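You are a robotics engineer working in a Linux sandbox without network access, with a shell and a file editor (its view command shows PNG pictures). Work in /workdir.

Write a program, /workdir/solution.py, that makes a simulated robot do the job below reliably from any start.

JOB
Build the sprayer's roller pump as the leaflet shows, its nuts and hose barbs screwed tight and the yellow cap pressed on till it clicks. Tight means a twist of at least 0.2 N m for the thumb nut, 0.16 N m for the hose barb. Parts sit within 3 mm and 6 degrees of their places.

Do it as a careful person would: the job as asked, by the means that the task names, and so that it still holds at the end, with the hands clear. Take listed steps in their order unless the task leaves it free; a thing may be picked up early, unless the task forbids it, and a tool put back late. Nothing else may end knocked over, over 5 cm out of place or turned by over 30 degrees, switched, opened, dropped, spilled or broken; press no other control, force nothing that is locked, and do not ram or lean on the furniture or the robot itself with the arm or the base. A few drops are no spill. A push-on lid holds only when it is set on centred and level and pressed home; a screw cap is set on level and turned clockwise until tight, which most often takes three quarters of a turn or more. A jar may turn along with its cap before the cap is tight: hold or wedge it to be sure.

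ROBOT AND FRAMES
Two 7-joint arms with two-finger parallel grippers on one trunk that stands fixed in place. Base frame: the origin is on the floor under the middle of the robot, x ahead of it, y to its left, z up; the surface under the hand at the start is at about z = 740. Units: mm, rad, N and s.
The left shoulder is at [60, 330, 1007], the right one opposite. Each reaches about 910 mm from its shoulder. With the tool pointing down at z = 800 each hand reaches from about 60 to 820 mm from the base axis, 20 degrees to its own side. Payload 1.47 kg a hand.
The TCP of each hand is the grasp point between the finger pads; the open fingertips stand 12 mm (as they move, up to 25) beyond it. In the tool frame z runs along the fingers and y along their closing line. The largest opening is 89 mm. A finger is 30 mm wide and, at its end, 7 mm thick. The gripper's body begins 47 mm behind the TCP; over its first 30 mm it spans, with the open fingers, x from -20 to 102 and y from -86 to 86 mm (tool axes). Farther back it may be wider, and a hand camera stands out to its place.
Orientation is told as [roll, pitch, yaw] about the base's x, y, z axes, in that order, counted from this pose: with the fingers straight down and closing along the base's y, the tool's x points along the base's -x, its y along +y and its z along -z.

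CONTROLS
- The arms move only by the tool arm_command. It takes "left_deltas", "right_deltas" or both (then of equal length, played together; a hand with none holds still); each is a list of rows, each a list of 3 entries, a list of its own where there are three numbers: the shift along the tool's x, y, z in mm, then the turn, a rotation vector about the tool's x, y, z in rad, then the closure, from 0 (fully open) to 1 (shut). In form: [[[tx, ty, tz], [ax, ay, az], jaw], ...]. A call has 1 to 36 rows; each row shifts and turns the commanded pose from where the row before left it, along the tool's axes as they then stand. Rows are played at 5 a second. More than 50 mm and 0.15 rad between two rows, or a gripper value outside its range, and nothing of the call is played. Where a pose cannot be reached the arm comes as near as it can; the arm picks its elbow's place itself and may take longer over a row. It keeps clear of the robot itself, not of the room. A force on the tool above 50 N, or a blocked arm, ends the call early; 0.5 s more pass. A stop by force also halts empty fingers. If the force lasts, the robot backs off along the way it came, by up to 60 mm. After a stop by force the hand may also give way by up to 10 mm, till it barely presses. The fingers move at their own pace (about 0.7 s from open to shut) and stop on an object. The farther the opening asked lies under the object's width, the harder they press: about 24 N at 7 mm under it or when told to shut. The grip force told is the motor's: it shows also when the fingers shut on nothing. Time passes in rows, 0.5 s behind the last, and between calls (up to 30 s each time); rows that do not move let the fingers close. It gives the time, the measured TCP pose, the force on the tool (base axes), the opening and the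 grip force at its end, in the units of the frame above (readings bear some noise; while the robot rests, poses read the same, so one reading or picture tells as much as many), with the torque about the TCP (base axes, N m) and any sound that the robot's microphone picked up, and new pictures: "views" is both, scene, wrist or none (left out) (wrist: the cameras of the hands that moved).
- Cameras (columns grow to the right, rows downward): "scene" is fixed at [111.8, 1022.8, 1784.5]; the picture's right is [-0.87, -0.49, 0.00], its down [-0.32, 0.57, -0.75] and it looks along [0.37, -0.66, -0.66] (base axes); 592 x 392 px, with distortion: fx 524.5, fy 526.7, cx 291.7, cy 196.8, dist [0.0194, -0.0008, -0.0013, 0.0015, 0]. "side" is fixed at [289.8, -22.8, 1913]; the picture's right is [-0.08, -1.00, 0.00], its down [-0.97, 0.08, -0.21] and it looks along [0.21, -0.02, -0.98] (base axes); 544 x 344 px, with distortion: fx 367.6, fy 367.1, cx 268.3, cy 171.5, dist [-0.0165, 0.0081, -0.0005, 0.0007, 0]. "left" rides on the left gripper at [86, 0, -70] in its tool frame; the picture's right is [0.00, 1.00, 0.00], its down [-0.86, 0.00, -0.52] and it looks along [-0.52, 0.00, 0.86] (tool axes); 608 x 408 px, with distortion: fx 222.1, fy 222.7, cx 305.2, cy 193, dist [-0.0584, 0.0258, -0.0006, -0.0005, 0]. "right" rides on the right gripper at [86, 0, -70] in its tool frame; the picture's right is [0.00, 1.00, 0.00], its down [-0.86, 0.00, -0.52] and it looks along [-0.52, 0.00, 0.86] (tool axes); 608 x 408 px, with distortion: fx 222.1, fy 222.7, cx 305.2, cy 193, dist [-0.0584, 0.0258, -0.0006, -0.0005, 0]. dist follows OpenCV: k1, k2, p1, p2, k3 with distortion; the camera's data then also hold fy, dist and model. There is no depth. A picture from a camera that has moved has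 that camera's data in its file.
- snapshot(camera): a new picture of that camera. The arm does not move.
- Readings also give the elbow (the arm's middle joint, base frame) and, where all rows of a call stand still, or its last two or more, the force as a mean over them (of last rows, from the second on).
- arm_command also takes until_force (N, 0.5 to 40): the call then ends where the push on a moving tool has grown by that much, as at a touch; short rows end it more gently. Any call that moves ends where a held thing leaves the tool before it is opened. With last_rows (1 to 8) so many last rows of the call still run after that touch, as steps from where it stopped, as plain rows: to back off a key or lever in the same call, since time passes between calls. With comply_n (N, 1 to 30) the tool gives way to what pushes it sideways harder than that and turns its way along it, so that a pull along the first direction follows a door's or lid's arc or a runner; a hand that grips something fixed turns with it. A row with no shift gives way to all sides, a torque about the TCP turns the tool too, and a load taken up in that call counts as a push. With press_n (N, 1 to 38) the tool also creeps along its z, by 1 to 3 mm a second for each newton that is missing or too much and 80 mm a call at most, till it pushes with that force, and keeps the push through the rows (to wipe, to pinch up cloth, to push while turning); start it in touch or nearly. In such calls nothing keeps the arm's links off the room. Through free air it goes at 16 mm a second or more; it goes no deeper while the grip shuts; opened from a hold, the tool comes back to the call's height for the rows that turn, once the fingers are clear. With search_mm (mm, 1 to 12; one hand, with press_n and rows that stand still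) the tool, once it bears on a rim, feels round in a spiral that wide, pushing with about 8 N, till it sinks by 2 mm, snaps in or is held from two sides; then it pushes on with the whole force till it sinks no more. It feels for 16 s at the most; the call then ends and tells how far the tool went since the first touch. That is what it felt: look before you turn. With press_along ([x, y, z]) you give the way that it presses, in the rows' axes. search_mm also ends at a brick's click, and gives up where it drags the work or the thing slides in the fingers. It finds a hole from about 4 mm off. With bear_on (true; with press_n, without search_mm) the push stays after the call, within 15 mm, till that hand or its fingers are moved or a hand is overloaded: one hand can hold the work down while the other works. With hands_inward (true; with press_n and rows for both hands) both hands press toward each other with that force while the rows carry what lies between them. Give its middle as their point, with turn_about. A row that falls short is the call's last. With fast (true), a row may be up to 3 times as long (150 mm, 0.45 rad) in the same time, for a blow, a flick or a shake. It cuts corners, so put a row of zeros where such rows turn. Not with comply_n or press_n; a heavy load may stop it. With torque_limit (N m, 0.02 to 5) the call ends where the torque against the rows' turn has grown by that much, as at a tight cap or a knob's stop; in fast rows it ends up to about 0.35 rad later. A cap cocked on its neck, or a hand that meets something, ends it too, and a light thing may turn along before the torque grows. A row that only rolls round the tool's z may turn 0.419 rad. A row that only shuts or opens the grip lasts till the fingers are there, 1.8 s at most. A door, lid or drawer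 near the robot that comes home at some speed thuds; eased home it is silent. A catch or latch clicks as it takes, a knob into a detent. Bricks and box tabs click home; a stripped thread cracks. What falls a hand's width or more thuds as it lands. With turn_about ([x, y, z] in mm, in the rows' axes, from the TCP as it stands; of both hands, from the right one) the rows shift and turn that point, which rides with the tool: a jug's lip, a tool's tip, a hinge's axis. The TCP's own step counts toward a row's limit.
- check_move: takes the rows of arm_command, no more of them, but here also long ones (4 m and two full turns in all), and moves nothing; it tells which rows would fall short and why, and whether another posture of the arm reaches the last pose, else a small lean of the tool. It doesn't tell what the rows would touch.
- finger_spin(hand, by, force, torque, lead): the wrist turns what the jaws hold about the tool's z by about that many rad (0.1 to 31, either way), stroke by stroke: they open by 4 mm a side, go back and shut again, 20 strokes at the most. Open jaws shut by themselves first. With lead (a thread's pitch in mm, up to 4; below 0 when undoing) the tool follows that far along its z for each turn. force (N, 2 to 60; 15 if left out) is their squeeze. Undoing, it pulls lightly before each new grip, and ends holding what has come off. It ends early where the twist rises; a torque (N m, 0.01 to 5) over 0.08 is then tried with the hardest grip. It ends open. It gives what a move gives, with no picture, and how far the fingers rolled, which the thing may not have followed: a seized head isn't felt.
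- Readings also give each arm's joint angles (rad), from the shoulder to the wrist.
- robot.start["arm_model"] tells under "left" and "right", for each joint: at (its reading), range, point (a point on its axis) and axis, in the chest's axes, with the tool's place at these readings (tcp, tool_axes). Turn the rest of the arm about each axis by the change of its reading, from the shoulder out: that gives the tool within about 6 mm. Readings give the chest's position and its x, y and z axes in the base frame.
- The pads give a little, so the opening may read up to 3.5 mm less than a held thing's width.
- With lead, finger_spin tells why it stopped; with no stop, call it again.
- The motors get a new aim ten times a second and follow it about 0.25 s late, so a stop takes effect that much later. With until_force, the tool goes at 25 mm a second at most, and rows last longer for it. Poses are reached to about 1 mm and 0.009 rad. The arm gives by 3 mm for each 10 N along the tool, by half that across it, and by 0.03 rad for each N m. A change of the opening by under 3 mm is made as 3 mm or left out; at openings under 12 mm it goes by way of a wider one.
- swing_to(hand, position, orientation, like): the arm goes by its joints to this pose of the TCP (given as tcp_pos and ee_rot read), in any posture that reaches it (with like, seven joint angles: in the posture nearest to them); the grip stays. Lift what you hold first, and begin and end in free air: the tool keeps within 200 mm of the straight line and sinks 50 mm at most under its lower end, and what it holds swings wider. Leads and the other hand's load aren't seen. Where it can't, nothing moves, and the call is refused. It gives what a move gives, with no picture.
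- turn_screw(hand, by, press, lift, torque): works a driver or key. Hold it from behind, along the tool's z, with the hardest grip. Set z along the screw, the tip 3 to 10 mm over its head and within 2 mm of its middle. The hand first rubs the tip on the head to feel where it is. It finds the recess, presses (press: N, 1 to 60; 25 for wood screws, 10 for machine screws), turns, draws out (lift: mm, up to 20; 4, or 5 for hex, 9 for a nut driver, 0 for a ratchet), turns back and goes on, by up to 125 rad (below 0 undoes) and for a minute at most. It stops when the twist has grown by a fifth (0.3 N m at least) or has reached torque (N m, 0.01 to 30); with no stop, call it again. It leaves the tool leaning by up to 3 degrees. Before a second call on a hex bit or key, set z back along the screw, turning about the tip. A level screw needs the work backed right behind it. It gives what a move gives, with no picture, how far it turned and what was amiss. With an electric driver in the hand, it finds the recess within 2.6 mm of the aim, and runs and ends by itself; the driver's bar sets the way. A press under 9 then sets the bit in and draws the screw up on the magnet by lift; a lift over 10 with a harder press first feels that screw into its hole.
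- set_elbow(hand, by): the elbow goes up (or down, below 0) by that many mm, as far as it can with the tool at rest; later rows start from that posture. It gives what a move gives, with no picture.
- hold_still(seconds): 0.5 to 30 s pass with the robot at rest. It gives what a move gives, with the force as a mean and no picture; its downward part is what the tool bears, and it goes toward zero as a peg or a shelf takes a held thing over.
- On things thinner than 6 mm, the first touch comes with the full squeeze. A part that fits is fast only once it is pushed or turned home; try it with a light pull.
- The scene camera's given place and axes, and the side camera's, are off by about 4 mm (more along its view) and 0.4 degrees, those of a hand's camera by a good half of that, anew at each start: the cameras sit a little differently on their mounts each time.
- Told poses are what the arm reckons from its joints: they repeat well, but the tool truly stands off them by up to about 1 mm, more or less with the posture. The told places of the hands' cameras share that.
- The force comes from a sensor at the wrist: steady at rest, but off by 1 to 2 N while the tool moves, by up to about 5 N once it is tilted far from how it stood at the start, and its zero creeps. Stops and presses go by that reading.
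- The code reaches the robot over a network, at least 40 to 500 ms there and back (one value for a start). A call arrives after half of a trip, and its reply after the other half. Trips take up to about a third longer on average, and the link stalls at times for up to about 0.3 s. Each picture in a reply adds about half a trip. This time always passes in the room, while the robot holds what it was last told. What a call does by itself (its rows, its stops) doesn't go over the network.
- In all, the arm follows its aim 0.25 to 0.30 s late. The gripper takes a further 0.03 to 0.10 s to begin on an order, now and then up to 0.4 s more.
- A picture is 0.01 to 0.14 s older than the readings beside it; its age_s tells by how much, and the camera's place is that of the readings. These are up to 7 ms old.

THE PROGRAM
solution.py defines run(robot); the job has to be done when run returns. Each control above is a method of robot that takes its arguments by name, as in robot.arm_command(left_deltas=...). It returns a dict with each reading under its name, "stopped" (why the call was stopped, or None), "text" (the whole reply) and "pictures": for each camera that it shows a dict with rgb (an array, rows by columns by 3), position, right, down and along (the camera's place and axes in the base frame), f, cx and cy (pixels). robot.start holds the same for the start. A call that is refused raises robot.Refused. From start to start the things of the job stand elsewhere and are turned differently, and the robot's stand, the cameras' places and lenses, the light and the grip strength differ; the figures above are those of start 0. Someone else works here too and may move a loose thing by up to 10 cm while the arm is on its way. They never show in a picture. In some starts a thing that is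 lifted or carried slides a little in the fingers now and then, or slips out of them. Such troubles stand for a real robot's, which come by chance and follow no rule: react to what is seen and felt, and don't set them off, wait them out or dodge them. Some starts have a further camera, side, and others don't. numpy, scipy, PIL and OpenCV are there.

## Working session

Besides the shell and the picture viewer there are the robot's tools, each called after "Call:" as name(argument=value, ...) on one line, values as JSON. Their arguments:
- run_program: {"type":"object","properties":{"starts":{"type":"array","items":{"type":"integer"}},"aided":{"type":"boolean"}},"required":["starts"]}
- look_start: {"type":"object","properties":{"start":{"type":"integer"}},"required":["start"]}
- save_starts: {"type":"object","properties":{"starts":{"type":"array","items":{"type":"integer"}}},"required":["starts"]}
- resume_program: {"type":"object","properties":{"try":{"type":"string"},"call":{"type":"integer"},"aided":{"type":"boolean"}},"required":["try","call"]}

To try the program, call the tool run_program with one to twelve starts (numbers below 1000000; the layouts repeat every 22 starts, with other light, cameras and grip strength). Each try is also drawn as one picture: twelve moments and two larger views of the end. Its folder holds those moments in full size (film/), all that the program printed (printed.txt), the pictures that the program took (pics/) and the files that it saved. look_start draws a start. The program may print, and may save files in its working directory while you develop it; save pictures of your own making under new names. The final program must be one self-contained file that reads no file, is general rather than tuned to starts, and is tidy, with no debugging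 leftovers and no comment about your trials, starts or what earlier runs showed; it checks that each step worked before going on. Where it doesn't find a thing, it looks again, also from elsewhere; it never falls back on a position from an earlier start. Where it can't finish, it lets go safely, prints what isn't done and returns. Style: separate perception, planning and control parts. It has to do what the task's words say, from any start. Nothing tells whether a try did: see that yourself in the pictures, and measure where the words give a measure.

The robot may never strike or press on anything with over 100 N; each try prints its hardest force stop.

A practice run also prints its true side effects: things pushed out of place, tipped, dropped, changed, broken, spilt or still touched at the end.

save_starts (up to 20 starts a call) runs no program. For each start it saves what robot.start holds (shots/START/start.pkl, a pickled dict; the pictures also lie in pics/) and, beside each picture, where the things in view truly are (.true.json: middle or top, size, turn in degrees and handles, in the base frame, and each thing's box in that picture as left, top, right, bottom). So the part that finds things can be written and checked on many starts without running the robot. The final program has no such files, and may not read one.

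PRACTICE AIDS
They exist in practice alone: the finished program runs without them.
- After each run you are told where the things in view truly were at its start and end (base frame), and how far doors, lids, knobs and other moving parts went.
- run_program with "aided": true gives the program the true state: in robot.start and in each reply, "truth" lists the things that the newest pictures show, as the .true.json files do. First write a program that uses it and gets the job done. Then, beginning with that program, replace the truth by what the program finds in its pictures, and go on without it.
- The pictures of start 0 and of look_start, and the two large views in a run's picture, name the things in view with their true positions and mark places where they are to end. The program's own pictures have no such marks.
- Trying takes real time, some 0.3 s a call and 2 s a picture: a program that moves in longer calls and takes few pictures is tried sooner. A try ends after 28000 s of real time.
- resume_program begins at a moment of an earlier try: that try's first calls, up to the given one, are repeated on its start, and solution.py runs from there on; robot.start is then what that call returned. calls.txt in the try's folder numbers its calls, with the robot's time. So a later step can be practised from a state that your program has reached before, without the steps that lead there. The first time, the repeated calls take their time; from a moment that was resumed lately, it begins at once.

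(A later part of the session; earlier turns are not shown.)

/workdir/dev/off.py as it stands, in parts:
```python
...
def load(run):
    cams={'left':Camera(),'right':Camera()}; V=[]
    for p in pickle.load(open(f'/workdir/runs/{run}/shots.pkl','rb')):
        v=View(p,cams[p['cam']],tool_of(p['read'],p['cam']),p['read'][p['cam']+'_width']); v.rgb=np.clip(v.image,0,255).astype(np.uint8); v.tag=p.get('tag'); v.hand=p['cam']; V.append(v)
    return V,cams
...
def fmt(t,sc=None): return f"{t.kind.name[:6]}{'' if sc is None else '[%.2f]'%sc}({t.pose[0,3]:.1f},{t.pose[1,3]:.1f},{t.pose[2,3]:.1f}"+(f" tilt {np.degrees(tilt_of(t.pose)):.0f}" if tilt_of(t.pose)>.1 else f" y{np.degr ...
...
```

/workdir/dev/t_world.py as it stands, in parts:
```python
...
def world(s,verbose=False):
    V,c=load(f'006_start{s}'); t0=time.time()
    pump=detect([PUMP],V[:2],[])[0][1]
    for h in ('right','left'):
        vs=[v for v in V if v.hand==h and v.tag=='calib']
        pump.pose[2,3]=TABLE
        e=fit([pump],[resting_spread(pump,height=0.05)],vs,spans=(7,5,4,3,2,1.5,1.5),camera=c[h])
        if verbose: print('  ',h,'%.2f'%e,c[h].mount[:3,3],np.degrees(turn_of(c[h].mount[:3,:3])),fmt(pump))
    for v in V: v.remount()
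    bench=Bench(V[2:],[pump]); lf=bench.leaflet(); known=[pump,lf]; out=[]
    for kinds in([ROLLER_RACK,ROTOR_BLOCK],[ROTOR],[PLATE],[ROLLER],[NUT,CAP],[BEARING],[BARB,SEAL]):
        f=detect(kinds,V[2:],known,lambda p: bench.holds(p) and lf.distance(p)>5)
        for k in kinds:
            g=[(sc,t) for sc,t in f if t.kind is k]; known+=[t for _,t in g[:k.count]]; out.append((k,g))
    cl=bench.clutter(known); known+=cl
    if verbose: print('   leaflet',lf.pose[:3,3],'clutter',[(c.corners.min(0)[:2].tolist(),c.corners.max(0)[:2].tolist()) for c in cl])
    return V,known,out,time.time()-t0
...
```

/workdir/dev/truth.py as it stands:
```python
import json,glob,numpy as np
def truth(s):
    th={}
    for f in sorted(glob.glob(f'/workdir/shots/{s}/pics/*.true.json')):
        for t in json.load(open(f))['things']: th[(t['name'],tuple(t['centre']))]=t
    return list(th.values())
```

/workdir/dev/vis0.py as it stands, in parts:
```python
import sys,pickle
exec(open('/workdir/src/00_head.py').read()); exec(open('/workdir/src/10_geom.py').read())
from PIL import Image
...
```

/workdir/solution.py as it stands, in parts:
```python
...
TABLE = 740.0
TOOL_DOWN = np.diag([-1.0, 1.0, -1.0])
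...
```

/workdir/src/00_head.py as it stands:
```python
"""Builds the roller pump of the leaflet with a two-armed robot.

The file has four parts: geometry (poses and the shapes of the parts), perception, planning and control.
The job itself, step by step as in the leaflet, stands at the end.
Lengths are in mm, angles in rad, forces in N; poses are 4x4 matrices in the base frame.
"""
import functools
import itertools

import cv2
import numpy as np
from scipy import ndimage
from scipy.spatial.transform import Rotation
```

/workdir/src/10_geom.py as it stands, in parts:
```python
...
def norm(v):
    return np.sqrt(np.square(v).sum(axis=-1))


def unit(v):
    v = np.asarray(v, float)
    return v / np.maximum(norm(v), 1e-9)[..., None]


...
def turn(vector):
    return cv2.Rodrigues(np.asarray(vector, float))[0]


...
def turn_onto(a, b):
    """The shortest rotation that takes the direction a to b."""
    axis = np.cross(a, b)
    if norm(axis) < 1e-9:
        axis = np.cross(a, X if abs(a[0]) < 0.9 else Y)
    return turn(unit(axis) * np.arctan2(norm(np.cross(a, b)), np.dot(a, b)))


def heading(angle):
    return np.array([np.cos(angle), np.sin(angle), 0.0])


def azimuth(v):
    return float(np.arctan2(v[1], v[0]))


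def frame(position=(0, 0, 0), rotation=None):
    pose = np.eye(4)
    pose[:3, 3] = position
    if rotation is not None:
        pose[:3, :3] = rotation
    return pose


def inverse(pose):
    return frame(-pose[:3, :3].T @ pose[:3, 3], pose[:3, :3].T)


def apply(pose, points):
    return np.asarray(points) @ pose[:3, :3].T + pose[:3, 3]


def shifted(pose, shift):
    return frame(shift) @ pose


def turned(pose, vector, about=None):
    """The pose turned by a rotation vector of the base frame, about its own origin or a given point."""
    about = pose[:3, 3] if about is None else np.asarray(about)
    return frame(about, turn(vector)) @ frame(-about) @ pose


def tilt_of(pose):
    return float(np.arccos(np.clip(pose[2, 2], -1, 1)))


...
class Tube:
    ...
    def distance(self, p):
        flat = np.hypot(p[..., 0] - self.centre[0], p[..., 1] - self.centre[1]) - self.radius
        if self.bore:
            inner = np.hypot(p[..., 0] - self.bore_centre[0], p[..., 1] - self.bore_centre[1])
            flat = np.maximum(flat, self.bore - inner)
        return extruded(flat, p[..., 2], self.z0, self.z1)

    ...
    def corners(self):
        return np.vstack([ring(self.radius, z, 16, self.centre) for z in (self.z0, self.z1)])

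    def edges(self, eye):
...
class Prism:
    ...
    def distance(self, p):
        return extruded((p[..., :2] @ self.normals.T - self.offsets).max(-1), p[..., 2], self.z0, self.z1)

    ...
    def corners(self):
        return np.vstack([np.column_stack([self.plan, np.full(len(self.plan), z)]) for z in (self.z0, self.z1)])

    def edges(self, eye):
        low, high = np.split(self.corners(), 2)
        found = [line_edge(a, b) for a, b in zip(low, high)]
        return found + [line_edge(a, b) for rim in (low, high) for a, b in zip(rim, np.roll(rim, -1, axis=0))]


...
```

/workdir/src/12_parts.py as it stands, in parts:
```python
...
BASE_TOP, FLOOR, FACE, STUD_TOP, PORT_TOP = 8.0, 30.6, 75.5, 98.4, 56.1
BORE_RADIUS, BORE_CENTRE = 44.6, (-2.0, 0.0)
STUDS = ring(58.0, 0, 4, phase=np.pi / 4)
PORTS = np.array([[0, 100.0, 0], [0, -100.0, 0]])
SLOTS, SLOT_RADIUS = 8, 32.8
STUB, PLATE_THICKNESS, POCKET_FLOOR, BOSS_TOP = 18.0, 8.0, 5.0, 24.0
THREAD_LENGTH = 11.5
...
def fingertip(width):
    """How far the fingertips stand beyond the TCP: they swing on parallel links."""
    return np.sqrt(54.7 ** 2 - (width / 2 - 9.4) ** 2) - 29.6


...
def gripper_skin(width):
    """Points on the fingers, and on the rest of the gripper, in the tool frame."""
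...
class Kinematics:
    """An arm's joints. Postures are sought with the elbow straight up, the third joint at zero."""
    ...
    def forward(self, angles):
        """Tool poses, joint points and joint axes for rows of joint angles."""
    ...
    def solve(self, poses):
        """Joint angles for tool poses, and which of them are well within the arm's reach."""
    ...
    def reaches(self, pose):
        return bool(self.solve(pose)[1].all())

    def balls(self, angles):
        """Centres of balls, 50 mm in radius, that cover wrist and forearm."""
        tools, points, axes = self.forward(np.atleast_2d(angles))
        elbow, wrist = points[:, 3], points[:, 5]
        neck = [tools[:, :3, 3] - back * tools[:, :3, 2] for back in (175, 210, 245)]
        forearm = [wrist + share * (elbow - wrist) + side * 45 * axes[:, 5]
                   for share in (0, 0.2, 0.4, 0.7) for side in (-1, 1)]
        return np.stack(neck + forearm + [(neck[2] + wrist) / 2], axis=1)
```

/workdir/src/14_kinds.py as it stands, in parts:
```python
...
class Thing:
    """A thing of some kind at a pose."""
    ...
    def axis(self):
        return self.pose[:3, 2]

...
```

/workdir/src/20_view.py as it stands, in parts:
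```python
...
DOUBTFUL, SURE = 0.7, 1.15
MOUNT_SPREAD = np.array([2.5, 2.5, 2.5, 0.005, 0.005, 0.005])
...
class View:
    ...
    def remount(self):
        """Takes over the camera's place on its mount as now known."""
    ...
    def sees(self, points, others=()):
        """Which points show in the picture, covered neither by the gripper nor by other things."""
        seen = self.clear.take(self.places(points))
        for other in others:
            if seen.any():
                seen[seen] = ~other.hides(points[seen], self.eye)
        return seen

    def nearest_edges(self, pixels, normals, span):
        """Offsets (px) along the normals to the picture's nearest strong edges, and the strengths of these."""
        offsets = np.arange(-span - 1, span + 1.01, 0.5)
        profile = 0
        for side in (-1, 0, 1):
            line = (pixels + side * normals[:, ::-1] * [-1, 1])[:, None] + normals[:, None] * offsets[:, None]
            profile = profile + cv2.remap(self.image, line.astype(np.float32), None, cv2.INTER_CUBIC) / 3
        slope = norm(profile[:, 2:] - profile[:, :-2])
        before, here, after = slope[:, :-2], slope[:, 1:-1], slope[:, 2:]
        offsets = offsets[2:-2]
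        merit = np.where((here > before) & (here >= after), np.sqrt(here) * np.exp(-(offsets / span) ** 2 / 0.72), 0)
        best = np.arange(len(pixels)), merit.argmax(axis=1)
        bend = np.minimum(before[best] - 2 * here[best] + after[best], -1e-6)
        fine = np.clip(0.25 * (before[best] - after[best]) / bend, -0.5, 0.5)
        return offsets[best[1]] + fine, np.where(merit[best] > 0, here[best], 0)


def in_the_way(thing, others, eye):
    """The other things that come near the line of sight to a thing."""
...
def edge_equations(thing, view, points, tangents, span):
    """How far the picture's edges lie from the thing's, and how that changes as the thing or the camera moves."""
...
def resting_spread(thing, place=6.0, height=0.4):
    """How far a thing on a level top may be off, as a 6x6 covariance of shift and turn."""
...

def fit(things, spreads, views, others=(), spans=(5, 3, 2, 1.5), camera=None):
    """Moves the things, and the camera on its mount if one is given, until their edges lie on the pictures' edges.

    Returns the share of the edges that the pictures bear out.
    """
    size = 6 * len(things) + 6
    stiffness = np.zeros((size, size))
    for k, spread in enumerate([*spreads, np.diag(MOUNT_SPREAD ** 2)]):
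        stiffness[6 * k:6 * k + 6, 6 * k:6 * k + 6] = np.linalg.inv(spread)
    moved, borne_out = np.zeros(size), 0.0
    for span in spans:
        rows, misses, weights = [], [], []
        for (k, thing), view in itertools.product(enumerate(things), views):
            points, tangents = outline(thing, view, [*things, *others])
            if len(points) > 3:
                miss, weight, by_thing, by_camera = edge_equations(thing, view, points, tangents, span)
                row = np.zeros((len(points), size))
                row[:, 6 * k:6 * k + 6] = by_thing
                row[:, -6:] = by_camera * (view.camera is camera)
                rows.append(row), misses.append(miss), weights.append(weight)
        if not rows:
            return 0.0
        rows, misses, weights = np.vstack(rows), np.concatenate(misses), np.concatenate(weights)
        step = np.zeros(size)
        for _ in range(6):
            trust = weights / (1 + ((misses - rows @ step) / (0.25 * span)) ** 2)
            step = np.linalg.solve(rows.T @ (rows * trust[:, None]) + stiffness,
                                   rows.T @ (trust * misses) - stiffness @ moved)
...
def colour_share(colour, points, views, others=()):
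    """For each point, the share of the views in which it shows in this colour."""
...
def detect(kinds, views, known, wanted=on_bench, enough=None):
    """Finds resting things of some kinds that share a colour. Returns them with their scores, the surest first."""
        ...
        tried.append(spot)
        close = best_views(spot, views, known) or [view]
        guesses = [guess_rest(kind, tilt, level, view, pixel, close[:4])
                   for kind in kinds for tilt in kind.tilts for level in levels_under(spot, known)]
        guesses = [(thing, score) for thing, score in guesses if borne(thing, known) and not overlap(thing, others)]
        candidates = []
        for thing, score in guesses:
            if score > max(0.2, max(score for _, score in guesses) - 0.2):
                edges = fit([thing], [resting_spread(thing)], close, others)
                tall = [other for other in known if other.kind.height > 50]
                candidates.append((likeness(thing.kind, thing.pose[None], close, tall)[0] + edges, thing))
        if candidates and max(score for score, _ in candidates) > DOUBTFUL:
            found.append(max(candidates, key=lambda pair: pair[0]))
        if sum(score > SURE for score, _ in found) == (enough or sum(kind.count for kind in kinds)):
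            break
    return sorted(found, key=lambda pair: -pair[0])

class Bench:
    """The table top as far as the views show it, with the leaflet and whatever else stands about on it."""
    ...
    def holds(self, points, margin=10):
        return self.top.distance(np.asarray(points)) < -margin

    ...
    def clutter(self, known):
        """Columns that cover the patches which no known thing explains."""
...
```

```bash
cd /workdir && python - <<'EOF'
p='src/20_view.py'; s=open(p).read()
s=s.replace('''def fit(things, spreads, views, others=(), spans=(5, 3, 2, 1.5), camera=None):
    """Moves the things, and the camera on its mount if one is given, until their edges lie on the pictures' edges.

    Returns the share of the edges that the pictures bear out.
    """
    size = 6 * len(things) + 6
    stiffness = np.zeros((size, size))
    for k, spread in enumerate([*spreads, np.diag(MOUNT_SPREAD ** 2)]):
        stiffness[6 * k:6 * k + 6, 6 * k:6 * k + 6] = np.linalg.inv(spread)
''','''def fit(things, spread, views, others=(), spans=(5, 3.5, 2.5, 1.5, 1.5), camera=None):
    """Moves the things, and the camera on its mount if one is given, until their edges lie on the pictures' edges.

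    spread is the covariance of the things' shifts and turns. Returns the share of the edges that are borne out.
    """
    size = 6 * len(things) + 6
    stiffness = np.linalg.inv(block_diag(spread, np.diag(MOUNT_SPREAD ** 2)))
''')
s=s.replace('''                miss, weight, by_thing, by_camera = edge_equations(thing, view, points, tangents, span)
''','''                zoom = max(1.0, view.lens[0, 0] / norm(thing.middle - view.eye)) if span > 2 else 1.0
                miss, weight, by_thing, by_camera = edge_equations(thing, view, points, tangents, span * zoom)
''')
s=s.replace("rows.append(row), misses.append(miss), weights.append(weight)","rows.append(row / zoom), misses.append(miss / zoom), weights.append(weight)")
s=s.replace("fit([thing], [resting_spread(thing)]","fit([thing], resting_spread(thing)")
s=s.replace("offsets = np.arange(-span - 1, span + 1.01, 0.5)","offsets = np.arange(-round(2 * span) - 2, round(2 * span) + 3) / 2")
open(p,'w').write(s)
p='src/00_head.py'; s=open(p).read()
s=s.replace("from scipy.spatial","from scipy.linalg import block_diag\nfrom scipy.spatial").replace("import itertools\n","import itertools\nfrom dataclasses import dataclass\n")
open(p,'w').write(s)
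p='dev/t_world.py'; s=open(p).read()
s=s.replace("[resting_spread(pump,height=0.05)]","resting_spread(pump,height=0.05)")
open(p,'w').write(s)
EOF
cat > src/25_world.py <<'EOF'


class World:
    """What is known of the bench: the pump, the parts in it, the loose parts, and the things to keep clear of."""

    def __init__(self, pump):
        self.pump, self.bench = pump, None
        self.fixtures, self.seated, self.loose = [], [], []

    @property
    def things(self):
        return [self.pump, *self.seated, *self.fixtures, *self.loose]

    def besides(self, *things):
        return [other for other in self.things if other not in things]

    def lacking(self, kind):
        return kind.count - sum(thing.kind is kind for thing in self.things)

    def open_ground(self, point):
        return self.bench.holds(point) and all(fixture.distance(point) > 3 for fixture in self.fixtures
                                               if not fixture.kind.levels)

    def add_found(self, kinds, views, into, least=DOUBTFUL):
        """Looks for things of some kinds in the views and adds as many as are lacking."""
        for _, group in itertools.groupby(kinds, key=lambda kind: kind.colour if kind is not PLATE else None):
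            group = list(group)
            lacking = sum(self.lacking(kind) for kind in group)
            if lacking:
                for score, thing in detect(group, views, self.things, self.open_ground, lacking):
                    if self.lacking(thing.kind) and score > least:
                        into.append(thing)

    def map_bench(self, views):
        """Finds everything on the bench that is not yet in the pump."""
        self.bench, self.fixtures, self.loose = Bench(views, [self.pump]), [], []
        leaflet = self.bench.leaflet()
        self.fixtures += [leaflet] if leaflet else []
        self.add_found((ROLLER_RACK, ROTOR_BLOCK), views, self.fixtures)
        self.add_found(PARTS, views, self.loose)
        self.fixtures += self.bench.clutter(self.things)

    def still_there(self, thing, views):
        """True or False as the views show the thing in its place or not; None if they do not show that place."""
        others = self.besides(thing)
        inner = apply(thing.pose, thing.kind.spots[0][1])
        shown = [view for view in views if view.sees(inner, in_the_way(thing, others, view.eye)).mean() > 0.6]
        return colour_share(thing.kind.colour, inner[None], shown, others).mean() > 0.45 if shown else None

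    def refresh(self, views, near):
        """Forgets loose parts that have left their places near a point, and adds those that have turned up."""
        for thing in [thing for thing in self.loose if norm(thing.middle - near) < 170]:
            if self.still_there(thing, views) is np.False_:
                self.loose.remove(thing)
        self.add_found(PARTS, views, self.loose, SURE - 0.15)

    def locate_pump(self, views, others=()):
        """Fits the pump and the parts in it to the views, as one piece but for the rotor's turn and a little play."""
        things = [self.pump] + [thing for thing in self.seated if thing.kind in (ROTOR, PLATE)]
        spread = np.kron(np.ones((len(things),) * 2), np.diag([2.0, 2.0, 1.5, 0, 0, 0]) ** 2)
        play = {PUMP: (0.01, 0.002), ROTOR: (0.15, 0.1), PLATE: (0.3, 0.01)}
        spread += block_diag(*[np.diag([shift, shift, 0.05, 0.001, 0.001, spin]) ** 2
                               for shift, spin in (play[thing.kind] for thing in things)])
        before = self.pump.pose
        borne_out = fit(things, spread, views, [*self.besides(*things), *others], spans=(3, 2.5, 1.5, 1.5))
        for thing in self.seated:
            if thing not in things:
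                thing.pose = self.pump.pose @ inverse(before) @ thing.pose
        return borne_out
EOF
cat > src/30_plan.py <<'EOF'


# ======================================================================================================================
# Planning
# ======================================================================================================================

FACINGS = np.arange(24) * np.pi / 12
HALF_FINGER = 15.3


@dataclass(frozen=True)
class Grip:
    """The stretch of a part that the fingers take: its width, its ends, and how far along it the tips go."""
    width: float
    low: float
    high: float
    depth: float
    on_shoulder: bool = False


GRIPS = {ROTOR: Grip(15, 61.6, 111, 31, True), ROLLER: Grip(19, 0, 44, 14), PLATE: Grip(47.2, 8, 24, 14, True),
         NUT: Grip(25.4, 11, 23, 11), SEAL: Grip(34.6, 0, 8, 6.5), BEARING: Grip(35, 0, 11, 8),
         BARB: Grip(18.8, 24.6, 52, 24, True), CAP: Grip(24.4, 0, 21.5, 13.5)}


@dataclass(frozen=True)
class Seat:
    """A part's place in the pump. Heights are those of the part's base over the pump's base."""
    kind: Kind
    index: int
    height: float
    entry: float
    release: float

    def pose(self, world):
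        pump = world.pump.pose
        if self.kind is ROLLER:
            rotor = next(thing for thing in world.seated if thing.kind is ROTOR)
            slot = heading(azimuth(rotor.pose[:3, 0]) + 2 * np.pi * self.index / SLOTS)
            widest = BORE_RADIUS - GRIPS[ROLLER].width / 2 + slot @ pump[:3, :2] @ BORE_CENTRE
            place = rotor.pose[:3, 3] + slot * min((SLOT_RADIUS - 0.5 + widest) / 2, SLOT_RADIUS + 1)
        else:
            place = apply(pump, {NUT: STUDS, BARB: PORTS}.get(self.kind, np.zeros((1, 3)))[self.index])
        return frame([*place[:2], pump[2, 3] + self.height], turn(Z * azimuth(pump[:3, 0])))


SHAFT_TOP = FLOOR - STUB + ROTOR.height
SEATS = [Seat(kind, index, *heights) for kind, *heights in (
    (ROTOR, FLOOR - STUB, FACE - STUB, FLOOR - STUB),
    (ROLLER, FLOOR, FACE, FLOOR + GRIPS[ROLLER].depth + 2.5),
    (PLATE, FACE, SHAFT_TOP, FACE),
    (NUT, FACE + PLATE_THICKNESS, STUD_TOP, STUD_TOP),
    (SEAL, FACE + POCKET_FLOOR, SHAFT_TOP, FACE + BOSS_TOP),
    (BEARING, FACE + POCKET_FLOOR + SEAL.height, SHAFT_TOP, FACE + BOSS_TOP - 2),
    (BARB, PORT_TOP - THREAD_LENGTH, PORT_TOP, PORT_TOP),
    (CAP, SHAFT_TOP - 19, SHAFT_TOP, SHAFT_TOP - 19)) for index in range(kind.count)]


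@dataclass
class Grasp:
    """A way to take a part: the tool's pose, the width between the fingers then, and their opening before."""
    tool: np.ndarray
    width: float
    opening: float = 0.0
    cost: float = 0.0


@dataclass
class Plan:
    """One hand takes a part and lets go of it with the tool at release: in a seat, or else on the table."""
    hand: str
    thing: Thing
    grasp: Grasp
    release: np.ndarray
    cost: float
    seat: Seat = None


def tool_pose(position, facing, lean=0.0):
    """The tool pointing down with its camera toward facing; a lean above 0 raises the camera."""
    return frame(position, turn(Z * (facing + np.pi)) @ turn(Y * lean) @ TOOL_DOWN)


def nearest_to(points, thing, within):
    near = points[norm(points - thing.middle) < thing.kind.shape.reach + within]
    return float(thing.distance(near).min()) if len(near) else within


def room(tool, opening, obstacles, load=None, balls=None, enough=25.0):
    """How much nearer the gripper, its load and the arm could safely come to the table or an obstacle."""
    fingers, rest = (apply(tool, points) for points in gripper_skin(round(opening)))
    groups = [(fingers, 1.0), (rest, 5.0)]
    groups += [] if load is None else [(apply(tool, load), 1.0)]
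    groups += [] if balls is None else [(balls, 60.0)]
    least = min([enough, rest[:, 2].min() - TABLE - 6] + ([] if balls is None else [balls[:, 2].min() - TABLE - 70]))
    for obstacle in obstacles:
        if norm(obstacle.middle - tool[:3, 3]) < obstacle.kind.shape.reach + 420:
            least = min(least, *(nearest_to(points, obstacle, enough + gap) - gap for points, gap in groups))
    return least


def room_from_above(tool, opening, obstacles, balls):
    """The room that there is on the way straight down to a pose."""
    least = room(tool, opening, obstacles, balls=balls)
    for rise in (15, 35):
        if least > 0:
            least = min(least, room(shifted(tool, rise * Z), opening, obstacles))
    return least


def crowding(least_room):
    return 6 / (least_room + 1.5)


def side_grasp(thing, facing, lean):
    """The fingers close across the part's axis."""
    grip, tool = GRIPS[thing.kind], tool_pose((0, 0, 0), facing, lean)
    along, across = tool[:3, 2] @ thing.axis, norm(np.cross(tool[:3, 2], thing.axis))
    place = grip.high - grip.depth if along < 0 else grip.low + grip.depth
    if grip.on_shoulder:
        place = max(place, grip.low + 1 + HALF_FINGER * across + (30 if along > 0.1 else 0))
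    lying = abs(thing.axis[2]) < 0.5
    tip = apply(thing.pose, place * Z) + 5 * lying * tool[:3, 2]
    short = max(0.0, thing.corners[:, 2].min() + 1.5 + HALF_FINGER * abs(np.sin(lean)) - tip[2])
    if lean > 0 and not lying:
        slide = min(short / np.sin(lean), 10.0)
        tip, short = tip + slide * tool[:3, 0], short - slide * np.sin(lean)
    tool[:3, 3] = tip + short * Z - fingertip(grip.width) * tool[:3, 2]
    return Grasp(tool, grip.width, cost=2 * abs(lean)) if place < grip.high else None


def end_grasp(thing, facing, lean):
    """The fingers close on the two ends of a lying part."""
    tool, width = tool_pose((0, 0, 0), facing, lean), thing.kind.height + 1
    height = thing.corners[:, 2].min() + 2.5 + HALF_FINGER * np.sin(lean)
    tool[:3, 3] = np.append(thing.middle[:2], height) - fingertip(width) * tool[:3, 2]
    return Grasp(tool, width, cost=2 + 2 * lean)


def all_grasps(thing):
    tilt, toward = tilt_of(thing.pose), azimuth(thing.axis)
    if np.sin(tilt) < 0.07:
        leans = np.radians((0, 12, 24, 33, 42) if tilt < 1 else (0, 30, 45))
        found = [side_grasp(thing, facing, lean) for facing in FACINGS for lean in leans]
    elif tilt < 0.7:
        found = [side_grasp(thing, toward + flip, sign * tilt + more)
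                 for flip, sign in ((np.pi, 1), (0, -1)) for more in (0, 0.3, 0.6)]
    else:
        found = [side_grasp(thing, toward + flip, lean)
                 for flip in (0, np.pi) for lean in np.radians((-34, -30, -25, 0, 15, 30, 42))]
        if thing.kind.height < 70:
            found += [end_grasp(thing, toward + side * np.pi / 2, lean) for side in (-1, 1) for lean in (0, 0.25, 0.5)]
    return [grasp for grasp in found if grasp]


class Planner:
    """Chooses hands, grasps, places and ways."""

    def __init__(self, world, arms):
        self.world, self.arms = world, arms

    def reachable(self, hand, tools, rise=90):
        """For tool poses: the postures, which of them serve with room above, and what they cost."""
        angles, fine = self.arms[hand].solve(np.concatenate([tools, frame(rise * Z) @ np.array(tools)]))
        angles, fine = angles[:len(tools)], fine.reshape(2, -1).all(axis=0)
        return angles, fine, 0.15 * abs(angles[:, 6]) + 0.2 * abs(angles[:, 4]) + 2 * np.maximum(0, 1 - angles[:, 3])

    def free_grasps(self, hand, thing, grasps):
        """Those of the grasps that the hand can make, the best first."""
        if not grasps:
            return
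        angles, fine, strain = self.reachable(hand, [grasp.tool for grasp in grasps])
        costs = strain + [grasp.cost for grasp in grasps]
        obstacles, waiting = self.world.besides(thing), []
        for k in sorted(np.flatnonzero(fine), key=lambda k: costs[k]):
            while waiting and waiting[0].cost < costs[k] + crowding(25):
                yield waiting.pop(0)
            grasp, balls = grasps[k], self.arms[hand].balls(angles[k])[0]
            for gap, extra in ((7, 0), (3.5, 0.8)):
                opening = min(grasp.width + 2 * gap, 88)
                least = room_from_above(grasp.tool, opening, obstacles, balls)
                if least > 0:
                    waiting.append(Grasp(grasp.tool, grasp.width, opening, costs[k] + extra + crowding(least)))
                if least > 4:
                    break
            waiting.sort(key=lambda free: free.cost)
        yield from waiting

    def best_release(self, hand, thing, grasp, goals, costs, gap):
        """The best of the tool poses that bring the part to one of the goals: cost and index, or None."""
        tools = np.array(goals) @ inverse(thing.pose) @ grasp.tool
        angles, fine, strain = self.reachable(hand, tools)
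        costs = strain + costs + 0.1 * abs(angles[:, 6] - self.arms[hand].solve(grasp.tool)[0][0, 6])
        obstacles, best = self.world.besides(thing), None
        for k in sorted(np.flatnonzero(fine), key=lambda k: costs[k])[:60]:
            if best and best[0] < costs[k] + crowding(8):
                break
            balls = self.arms[hand].balls(angles[k])[0]
            least = room_from_above(shifted(tools[k], 3 * Z), grasp.width + 2 * gap, obstacles, balls)
            if least > 0 and (not best or costs[k] + crowding(least) < best[0]):
                best = costs[k] + crowding(least), k, tools[k]
        return best

    def serves(self, hand, seat):
        place = seat.pose(self.world)[:3, 3] + (seat.entry - seat.height + 10) * Z
        return self.reachable(hand, [tool_pose(place, azimuth(place - self.arms[hand].shoulder))])[1][0]

    def into_seat(self, hand, thing, seats):
        """A plan that takes the part along its axis and puts it straight into one of the seats."""
        seats = [seat for seat in seats if self.serves(hand, seat)]
        grasps = [grasp for grasp in all_grasps(thing) if grasp.tool[:3, 2] @ thing.axis < -0.995] if seats else []
        period = thing.kind.period if thing.kind is not BARB else 0
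        spins = np.arange(0, 2 * np.pi - 0.01, period) if period else FACINGS
        for grasp in itertools.islice(self.free_grasps(hand, thing, grasps), 5):
            for seat in seats:
                above = shifted(seat.pose(self.world), (seat.release - seat.height) * Z)
                best = self.best_release(hand, thing, grasp, [turned(above, Z * spin) for spin in spins], 0, 3.5)
                if best:
                    return Plan(hand, thing, grasp, best[2], grasp.cost + best[0], seat)
        return None

    def free_spots(self, thing, hands):
        """Places on the table, clear of everything else, that one of the hands reaches with ease; the nearest first."""
        spots = np.array([(x, y, TABLE) for x in range(320, 720, 35) for y in range(-520, 700, 35)])
        spots = spots[self.world.bench.holds(spots, 70)]
        away = np.array([norm((spots - self.arms[hand].shoulder)[:, :2]) for hand in hands])
        spots = spots[((away > 360) & (away < 640)).any(axis=0)]
        gaps = np.min([other.distance(spots + 10 * Z) for other in self.world.besides(thing)], axis=0)
        gaps -= thing.kind.shape.reach
        costs = (norm(spots - thing.middle) + 0.5 * norm(spots - self.world.pump.middle)) / 300 + 30 / (gaps.clip(1) + 5)
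        order = [k for k in np.argsort(costs) if gaps[k] > 20]
        return spots[order], costs[order]

    def onto_table(self, hand, thing, takers, upright):
        """Plans that set the part down within the takers' reach: standing, or else lying."""
        spots, costs = self.free_spots(thing, takers)
        near = np.flatnonzero(norm((spots - self.arms[hand].shoulder)[:, :2]) < 680)[:30:3]
        grasps = [(grasp, set_down(thing, grasp, upright)) for grasp in all_grasps(thing)]
        grasps = [grasp for grasp, rotation in grasps if rotation is not None] if len(near) else []
        for grasp in itertools.islice(self.free_grasps(hand, thing, grasps), 6):
            rotation = set_down(thing, grasp, upright)
            base = -rotation @ thing.kind.shape.middle * [1, 1, 0] - (thing.kind.shape.corners @ rotation[2]).min() * Z
            goals = [frame(spots[k], turn(Z * yaw)) @ frame(base, rotation) for k in near for yaw in FACINGS]
            extra = np.repeat(costs[near], len(FACINGS))
            for _ in range(1 if upright else 12):
                best = self.best_release(hand, thing, grasp, goals, extra, 6)
                if not best:
                    break
                yield Plan(hand, thing, grasp, best[2], grasp.cost + best[0] + 3)
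                extra[best[1] % len(FACINGS)::len(FACINGS)] += 5

    def plan(self, thing, seats, hands):
        """The next move that brings a part nearer to one of the seats, or None."""
        plans = [plan for hand in hands if (plan := self.into_seat(hand, thing, seats))]
        takers = [hand for hand in self.arms if any(self.serves(hand, seat) for seat in seats)]
        if not plans:
            plans = [plan for hand in hands if (plan := next(self.onto_table(hand, thing, takers, True), None))]
        if plans:
            return min(plans, key=lambda plan: plan.cost)
        for hand in hands:
            for plan in self.onto_table(hand, thing, list(self.arms), False):
                if self.can_stand(thing, plan, takers):
                    return plan
        return None

    def can_stand(self, thing, plan, takers):
        """Whether the part can be stood up from where the plan leaves it."""
        pose = thing.pose
        thing.pose = plan.release @ inverse(plan.grasp.tool) @ pose
        possible = any(next(self.onto_table(hand, thing, takers, True), None) for hand in self.arms)
        thing.pose = pose
        return possible

    def way(self, hand, start, angles, goal, opening, load):
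        """Poses to pass through, straight up from the start first and straight down to the goal last."""
        arm, obstacles = self.arms[hand], self.world.things
        skin = np.vstack([gripper_skin(round(opening))[0]] + ([] if load is None else [load]))
        best = -np.inf, None
        for pull, floor in itertools.product((0, 130), TABLE + np.array([0, 85, 120, 155, 200])):
            ends = [arm.within_reach(shifted(pose, max(0, floor - apply(pose, skin)[:, 2].min()) * Z))
                    for pose in (start, goal)]
            postures = list(arm.solve(ends)[0])
            if ends[0][2, 3] < start[2, 3] + 1:
                ends[0], postures[0] = start, angles
            if pull:
                middle = arm.forward(np.mean(postures, axis=0)[None])[0][0]
                ends.insert(1, shifted(middle, pull * unit((arm.shoulder - middle[:3, 3]) * [1, 1, 0])))
                posture, fine = arm.solve(ends[1])
                if not fine[0]:
                    continue
                postures.insert(1, posture[0])
            path = np.vstack([np.linspace(a, b, 4 + int(12 * abs(b - a)[:4].max() + 3 * abs(b - a)[4:].max()))
                              for a, b in zip(postures, postures[1:])])
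            tools = arm.forward(path)[0]
            rooms = [min(room(tool, opening, obstacles, load, balls), apply(tool, skin)[:, 2].min() - TABLE - 10)
                     for tool, balls in zip(tools, arm.balls(path))]
            merit = min(rooms) - min(22, rooms[0] - 2, rooms[-1] - 2) if min(rooms) > 8 else min(rooms) - 22
            if merit >= 0:
                return ends
            best = max(best, (merit, ends), key=lambda pair: pair[0])
        return best[1]


def set_down(thing, grasp, upright):
    """The part's rotation, standing or else lying, after a turn about the fingers' closing line; None if there is none."""
    closing, rotation = grasp.tool[:3, 1], thing.pose[:3, :3]
    if abs(closing @ thing.axis) > 0.5:
        return None if upright else rotation
    if upright:
        flipped = thing.kind.two_ended and grasp.tool[:3, 2] @ thing.axis > 0
        change = turn_onto(thing.axis, -Z if flipped else Z)
    elif thing.axis[2] < -0.7:
        change = turn_onto(thing.axis, -unit(grasp.tool[:3, 2] * [1, 1, 0] + 1e-6 * X) * -1)
    else:
        change = np.eye(3) if thing.axis[2] < 0.5 else None
    if change is None:
        return None
    pointing, camera = change @ grasp.tool[:3, 2], change @ grasp.tool[:3, 0]
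    return change @ rotation if pointing[2] < -0.4 and camera[2] > -0.58 else None
EOF
python - <<'EOF'
p='/workdir/src/12_parts.py'; s=open(p).read()
s=s.replace('''    def balls(self''','''    def within_reach(self, pose):
        """The pose, moved toward or away from the shoulder as far as it takes for the arm to reach it."""
        inward = unit((self.shoulder - pose[:3, 3]) * [1, 1, 0])
        steps = sorted(range(-100, 400, 10), key=abs)
        poses = [pose] if self.reaches(pose) else [shifted(pose, step * inward) for step in steps]
        return poses[int(self.solve(poses)[1].argmax())]

    def balls(self''')
open(p,'w').write(s)
EOF
cat > dev/t_plan.py <<'EOF'
exec(open('/workdir/dev/off.py').read())
import os
KINDS={k.name:k for k in PARTS+(PUMP,ROLLER_RACK,ROTOR_BLOCK,TENT)}
def get_world(s):
    fn=f'/tmp/W{s}.pkl'
    V,c=load(f'006_start{s}')
    if os.path.exists(fn):
        pp,bench,fx,lo=pickle.load(open(fn,'rb')); w=World(Thing(PUMP,pp)); w.bench=bench
        w.fixtures=[Thing(KINDS[n],p) for n,p in fx]; w.loose=[Thing(KINDS[n],p) for n,p in lo]; w.fixtures+=bench.clutter(w.things); return w
    pump=detect([PUMP],V[:2],[])[0][1]
    for h in ('right','left'):
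        pump.pose[2,3]=TABLE
        fit([pump],resting_spread(pump,height=0.05),[v for v in V if v.hand==h and v.tag=='calib'],spans=(7,5,4,3,2,1.5,1.5),camera=c[h])
    for v in V: v.remount()
    w=World(pump); w.map_bench(V[2:])
    pickle.dump((pump.pose,w.bench,[(t.kind.name,t.pose) for t in w.fixtures if t.kind.name!='clutter'],[(t.kind.name,t.pose) for t in w.loose]),open(fn,'wb')); return w
def kins(s):
    S=pickle.load(open(f'/workdir/shots/{s}/start.pkl','rb')); ch=frame(S['chest position'],np.array(S['chest axes']).T)
    return {h:Kinematics(S['arm_model'][h],ch) for h in('left','right')}
def lean_of(T): return np.degrees(np.arcsin(T[2,0]))
def simulate(s,w):
    P=Planner(w,kins(s)); free=list(SEATS); log=[]; t0=time.time(); n=0
    while free:
        kind=free[0].kind; seats=[x for x in free if x.kind is kind]; plan=None
        ths=[t for t in w.loose if t.kind is kind]
        for t in ths:
            plan=P.plan(t,seats,['left','right'])
            if plan: break
        n+=1
        if not plan or n>60:
            log.append(f'\n   FAIL {[fmt(t) for t in ths]}\n'); free=[x for x in free if x.kind is not kind]; continue
        t=plan.thing; log.append(f"{kind.name[:3]}{plan.hand[0]}{'' if plan.seat else '>'}{'%.0f'%lean_of(plan.grasp.tool) if abs(lean_of(plan.grasp.tool))>1 else ''}{'!' if plan.grasp.opening<plan.grasp.width+10 else ''}({plan.cost:.1f})")
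        t.pose=plan.release@inverse(plan.grasp.tool)@t.pose
        if t.kind.two_ended and t.axis[2]<-.9: t.pose=turned(t.pose,X*np.pi,t.middle)
        if plan.seat: t.pose=plan.seat.pose(w); w.loose.remove(t); w.seated.append(t); free.remove(plan.seat)
    print(s,'%.0fs'%(time.time()-t0),n,' '.join(log),flush=True)
if __name__=='__main__':
    for s in eval(sys.argv[1]): simulate(s,get_world(s))
EOF
python dev/t_plan.py "[0,3,5,6,8]" > /tmp/o1 2>&1 & python dev/t_plan.py "[10,14,15,19,21]"; wait; cat /tmp/o1
```

```text
10 30s 55 rotl25(1.8) rolr>24(7.1) rolr(1.4) rolr(1.4) rolr>12(6.3) rolr(1.5) rolr(1.7) rolr>12(6.1) rolr(1.4) rolr(1.5) rolr(1.6) roll(1.5) endl(0.7) thur(0.8) thur(0.6) thur(0.6) thur>(5.6) thur>(5.7) thur>(5.7) thur>(5.7) thur>(5.7) thur>(5.7) thur>(5.7) thur>(5.7) thur>(5.7) thur>(5.7) thur>(5.7) thur>(5.7) thur>(5.7) thur>(5.7) thur>(5.7) thur>(5.7) thur>(5.7) thur>(5.7) thur>(5.7) thur>(5.7) thur>(5.7) thur>(5.7) thur>(5.7) thur>(5.7) thur>(5.7) thur>(5.7) thur>(5.7) thur>(5.7) thur>(5.7) thur>-6(5.9) thur>7(5.9) thur>(5.9) thur>5(6.2) thur>(4.5) 
   FAIL ['thumb (425.0,-135.0,740.0 tilt 73)']
 
   FAIL ['seal(889.8,258.9,740.0)']
 beal(1.6) 
   FAIL ['hose b(613.8,-253.2,756.2 tilt 97)', 'hose b(712.2,-25.5,755.7 tilt 97)']
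 capl(1.8)
14 64s 67 rotl(0.5) rolr(1.7) rolr>12(5.4) rolr(1.4) rolr(1.5) rolr(1.5) rolr>(5.0) rolr>(4.7) rolr>(4.7) rolr>(4.7) rolr>(4.7) rolr>(4.7) rolr>(4.7) rolr>(4.7) rolr>(4.7) rolr>(4.7) rolr>(4.7) rolr>(4.7) rolr>(4.7) rolr>(4.7) rolr>(4.7) rolr>(4.7) rolr>(4.7) rolr>(4.7) rolr>(4.7) rolr>(4.7) rolr>(4.7) rolr>(4.7) rolr>(4.7) rolr>(4.7) rolr>(4.7) rolr>(4.7) rolr>(4.7) rolr>(4.7) rolr>(4.7) rolr>-6(4.9) rolr>7(5.0) rolr>(4.7) rolr>5(5.2) rolr>(6.5) rolr>(4.9) rolr>(4.8) rolr>(4.8) rolr>(4.8) rolr>(4.8) rolr>(4.8) rolr>(4.8) rolr>(4.8) rolr>(4.8) rolr>(4.8) rolr>(4.8) rolr>(4.8) rolr>(4.8) rolr>(4.8) rolr>(4.8) rolr>(4.8) rolr>(4.8) rolr>(4.8) rolr>(4.8) rolr>(4.8) 
   FAIL ['roller(670.0,-170.0,740.1 tilt 73)', 'roller(530.0,-380.0,740.0)', 'roller(404.1,140.9,739.6)', 'roller(387.1,67.1,739.4)']
 
   FAIL ['end pl(514.9,475.2,740.1 y-19.8)']
 
   FAIL ['thumb (785.4,-237.1,740.5)', 'thumb (686.4,-316.5,740.2)', 'thumb (630.8,-351.2,740.1)', 'thumb (445.6,27.9,739.4)']
 
   FAIL ['seal(465.9,232.8,739.4)']
 
   FAIL ['bearin(659.6,485.2,740.1)']
 
   FAIL ['hose b(443.3,-258.6,756.6 tilt 98)', 'hose b(749.8,-66.2,755.6 tilt 97)']
 
   FAIL ['cap(716.4,26.4,739.6)']

15 4s 24 rotl(0.5) rolr(1.4) rolr>12(5.3) rolr(1.4) rolr>12(5.6) rolr(1.5) rolr(1.7) rolr(1.6) rolr(1.5) rolr(1.5) rolr(1.6) endl(0.8) thur(0.6) thul(0.6) thur(0.5) thur>24(6.1) thur(0.6) seal(1.6) beal(1.4) hosr>14(8.1) hosr>-34(6.9) hosr(0.9) 
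   FAIL ['hose b(758.9,37.6,755.9 tilt 97)']
 capl(1.1)
19 26s 61 rotl(0.5) roll>24(7.1) roll(1.4) rolr(1.5) rolr(1.4) rolr(1.5) rolr>(4.9) rolr>(4.6) rolr>(4.6) rolr>(4.6) rolr>(4.6) rolr>(4.6) rolr>(4.6) rolr>(4.6) rolr>(4.6) rolr>(4.6) rolr>(4.6) rolr>(4.6) rolr>(4.6) rolr>(4.6) rolr>(4.6) rolr>(4.6) rolr>(4.6) rolr>(4.6) rolr>(4.6) rolr>(4.6) rolr>(4.6) rolr>(4.6) rolr>(4.6) rolr>(4.6) rolr>(4.6) rolr>(4.6) rolr>(4.6) rolr>(4.6) rolr>(4.6) rolr>-6(4.9) rolr>7(4.9) rolr>(4.6) rolr>5(4.8) rolr>(4.6) rolr>(7.0) roll(1.7) roll(1.5) roll(1.6) 
   FAIL ['roller(460.0,-345.0,740.0 tilt 89)']
 endl(0.7) thur(0.5) thur>(6.1) thul(0.7) thul(0.6) 
   FAIL ['thumb (765.4,-225.9,739.9)']
 seal>24(6.2) seal(1.3) beal(1.4) hosr>15(7.1) hosl>-34(7.3) hosr(0.9) hosr>15(6.5) hosl>-34(7.3) hosl(0.9) 
   FAIL ['cap(754.1,244.7,739.8)']

21 20s 61 rotl>12(6.1) rotl(0.5) rolr(1.5) rolr(1.4) rolr(1.5) rolr>12(5.4) rolr(1.7) rolr(1.4) rolr(1.4) rolr>24(6.1) rolr(1.5) roll(1.4) endl(0.8) thur(0.7) thur>24(6.1) thur(0.5) thul(1.1) thul>12(5.8) thul>(4.4) thul>(4.4) thul>(4.4) thul>(4.4) thul>(4.4) thul>(4.4) thul>(4.4) thul>(4.4) thul>(4.4) thul>(4.4) thul>(4.4) thul>(4.4) thul>(4.4) thul>(4.4) thul>(4.4) thul>(4.4) thul>(4.4) thul>(4.4) thul>(4.4) thul>(4.4) thul>(4.4) thul>(4.4) thul>(4.4) thul>(4.4) thul>(4.4) thul>(4.4) thul>(4.4) thul>(4.4) thul>(4.4) thul>(4.4) thul>(4.4) thul>(4.4) thul>(5.4) thul(1.3) sear>12(5.6) sear(1.3) beal(1.6) hosr>15(6.1) hosr>-34(10.5) hosr(0.9) hosr>-34(6.4) hosl(0.9) 
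   FAIL ['cap(663.9,369.8,739.7)']

0 7s 26 rotl>12(6.2) rotr(0.5) rolr(1.6) roll>12(6.0) rolr(1.4) rolr>12(6.1) rolr(1.5) rolr(1.7) rolr(1.4) rolr(1.4) roll(1.5) rolr>-25(7.2) rolr(1.6) endl(0.7) thul(0.6) thur(0.7) thur>24(6.6) thur(0.5) thur(0.7) seal(1.4) beal(1.4) hosr>(7.6) hosr>-34(6.7) hosl(0.8) 
   FAIL ['hose b(690.7,-50.2,756.7 tilt 98)']
 capl(1.1)
3 4s 24 rotl-25(1.6) roll>12(6.2) roll(1.4) rolr(1.4) rolr>42(8.6) rolr(1.5) roll(1.5) rolr(1.4) rolr(1.4) rolr(1.7) roll(1.4) endl(0.7) thur(0.6) thur(0.6) thur(0.6) thur>(5.5) thul(0.6) seal(1.4) beal(1.4) hosl>-34(7.2) hosl(0.8) hosr>-34(7.0) hosr(0.9) capr(1.0)
5 22s 65 rotl>-7(5.7) rotl(0.5) rolr(1.7) rolr>12(6.0) rolr(1.4) roll(1.7) rolr(1.5) rolr(1.5) roll(1.6) roll(1.6) rolr>(4.9) rolr>(4.8) rolr>(4.8) rolr>(4.8) rolr>(4.8) rolr>(4.8) rolr>(4.8) rolr>(4.8) rolr>(4.8) rolr>(4.8) rolr>(4.8) rolr>(4.8) rolr>(4.8) rolr>(4.8) rolr>(4.8) rolr>(4.8) rolr>(4.8) rolr>(4.8) rolr>(4.8) rolr>(4.8) rolr>(4.8) rolr>(4.8) rolr>(4.8) rolr>(4.8) rolr>(4.8) rolr>(4.8) rolr>(4.8) rolr>(4.8) rolr>(4.8) rolr>-4(5.2) rolr>-7(5.0) rolr>5(4.9) rolr>-4(4.9) rolr>-1(5.2) rolr>(5.5) 
   FAIL ['roller(670.0,-205.0,740.0 tilt 81)']
 endl(0.7) thur>12(5.5) thur(0.6) thul(0.6) thur>24(6.6) thur>(4.6) thur>(4.6) thur>(4.6) thur>(4.6) thur>(4.6) thur>(4.6) thur>(4.6) thur>(4.6) thur>(4.6) 
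   FAIL ['thumb (670.0,-170.0,740.0)', 'thumb (314.3,-25.5,739.8)']
 
   FAIL ['seal(366.5,238.2,740.0)']
 
   FAIL ['bearin(732.6,300.2,739.9)']
 
   FAIL ['hose b(490.0,-311.1,756.0 tilt 97)', 'hose b(576.6,-331.8,756.1 tilt 97)']
 
   FAIL ['cap(459.2,303.1,739.9)']

6 7s 31 rotl(0.5) roll>12(5.9) roll(1.5) rolr>(5.5) roll(1.6) roll(1.8) rolr>12(6.2) roll(1.5) rolr>12(6.3) roll(1.4) roll(1.7) rolr>(5.4) roll(1.6) roll(1.6) endl(0.8) thur>(5.1) thul(0.6) thur>(5.5) thul(0.6) thur>12(6.0) thul(0.6) thur>(5.2) thul(0.6) seal>24(6.0) seal(1.3) beal>42!(10.6) beal(1.4) hosl>-34(6.7) hosl(0.7) 
   FAIL ['hose b(707.2,220.4,756.8 tilt 98)']
 capl(1.0)
8 6s 28 rotl(0.5) roll(1.6) roll(1.6) roll(1.7) rolr>(5.3) roll(1.5) rolr>12(6.1) roll(1.4) rolr>42(8.3) roll(1.6) roll(1.6) roll(1.5) endl(0.7) thul(1.1) thur>(5.1) thul(0.6) thur>24(7.1) thul(0.6) thul(0.7) seal(1.7) beal>24(6.3) beal(1.4) hosr>-34(6.9) hosl(0.8) hosl>(7.9) hosl>-34(6.8) hosl(0.8) capl(1.6)
```

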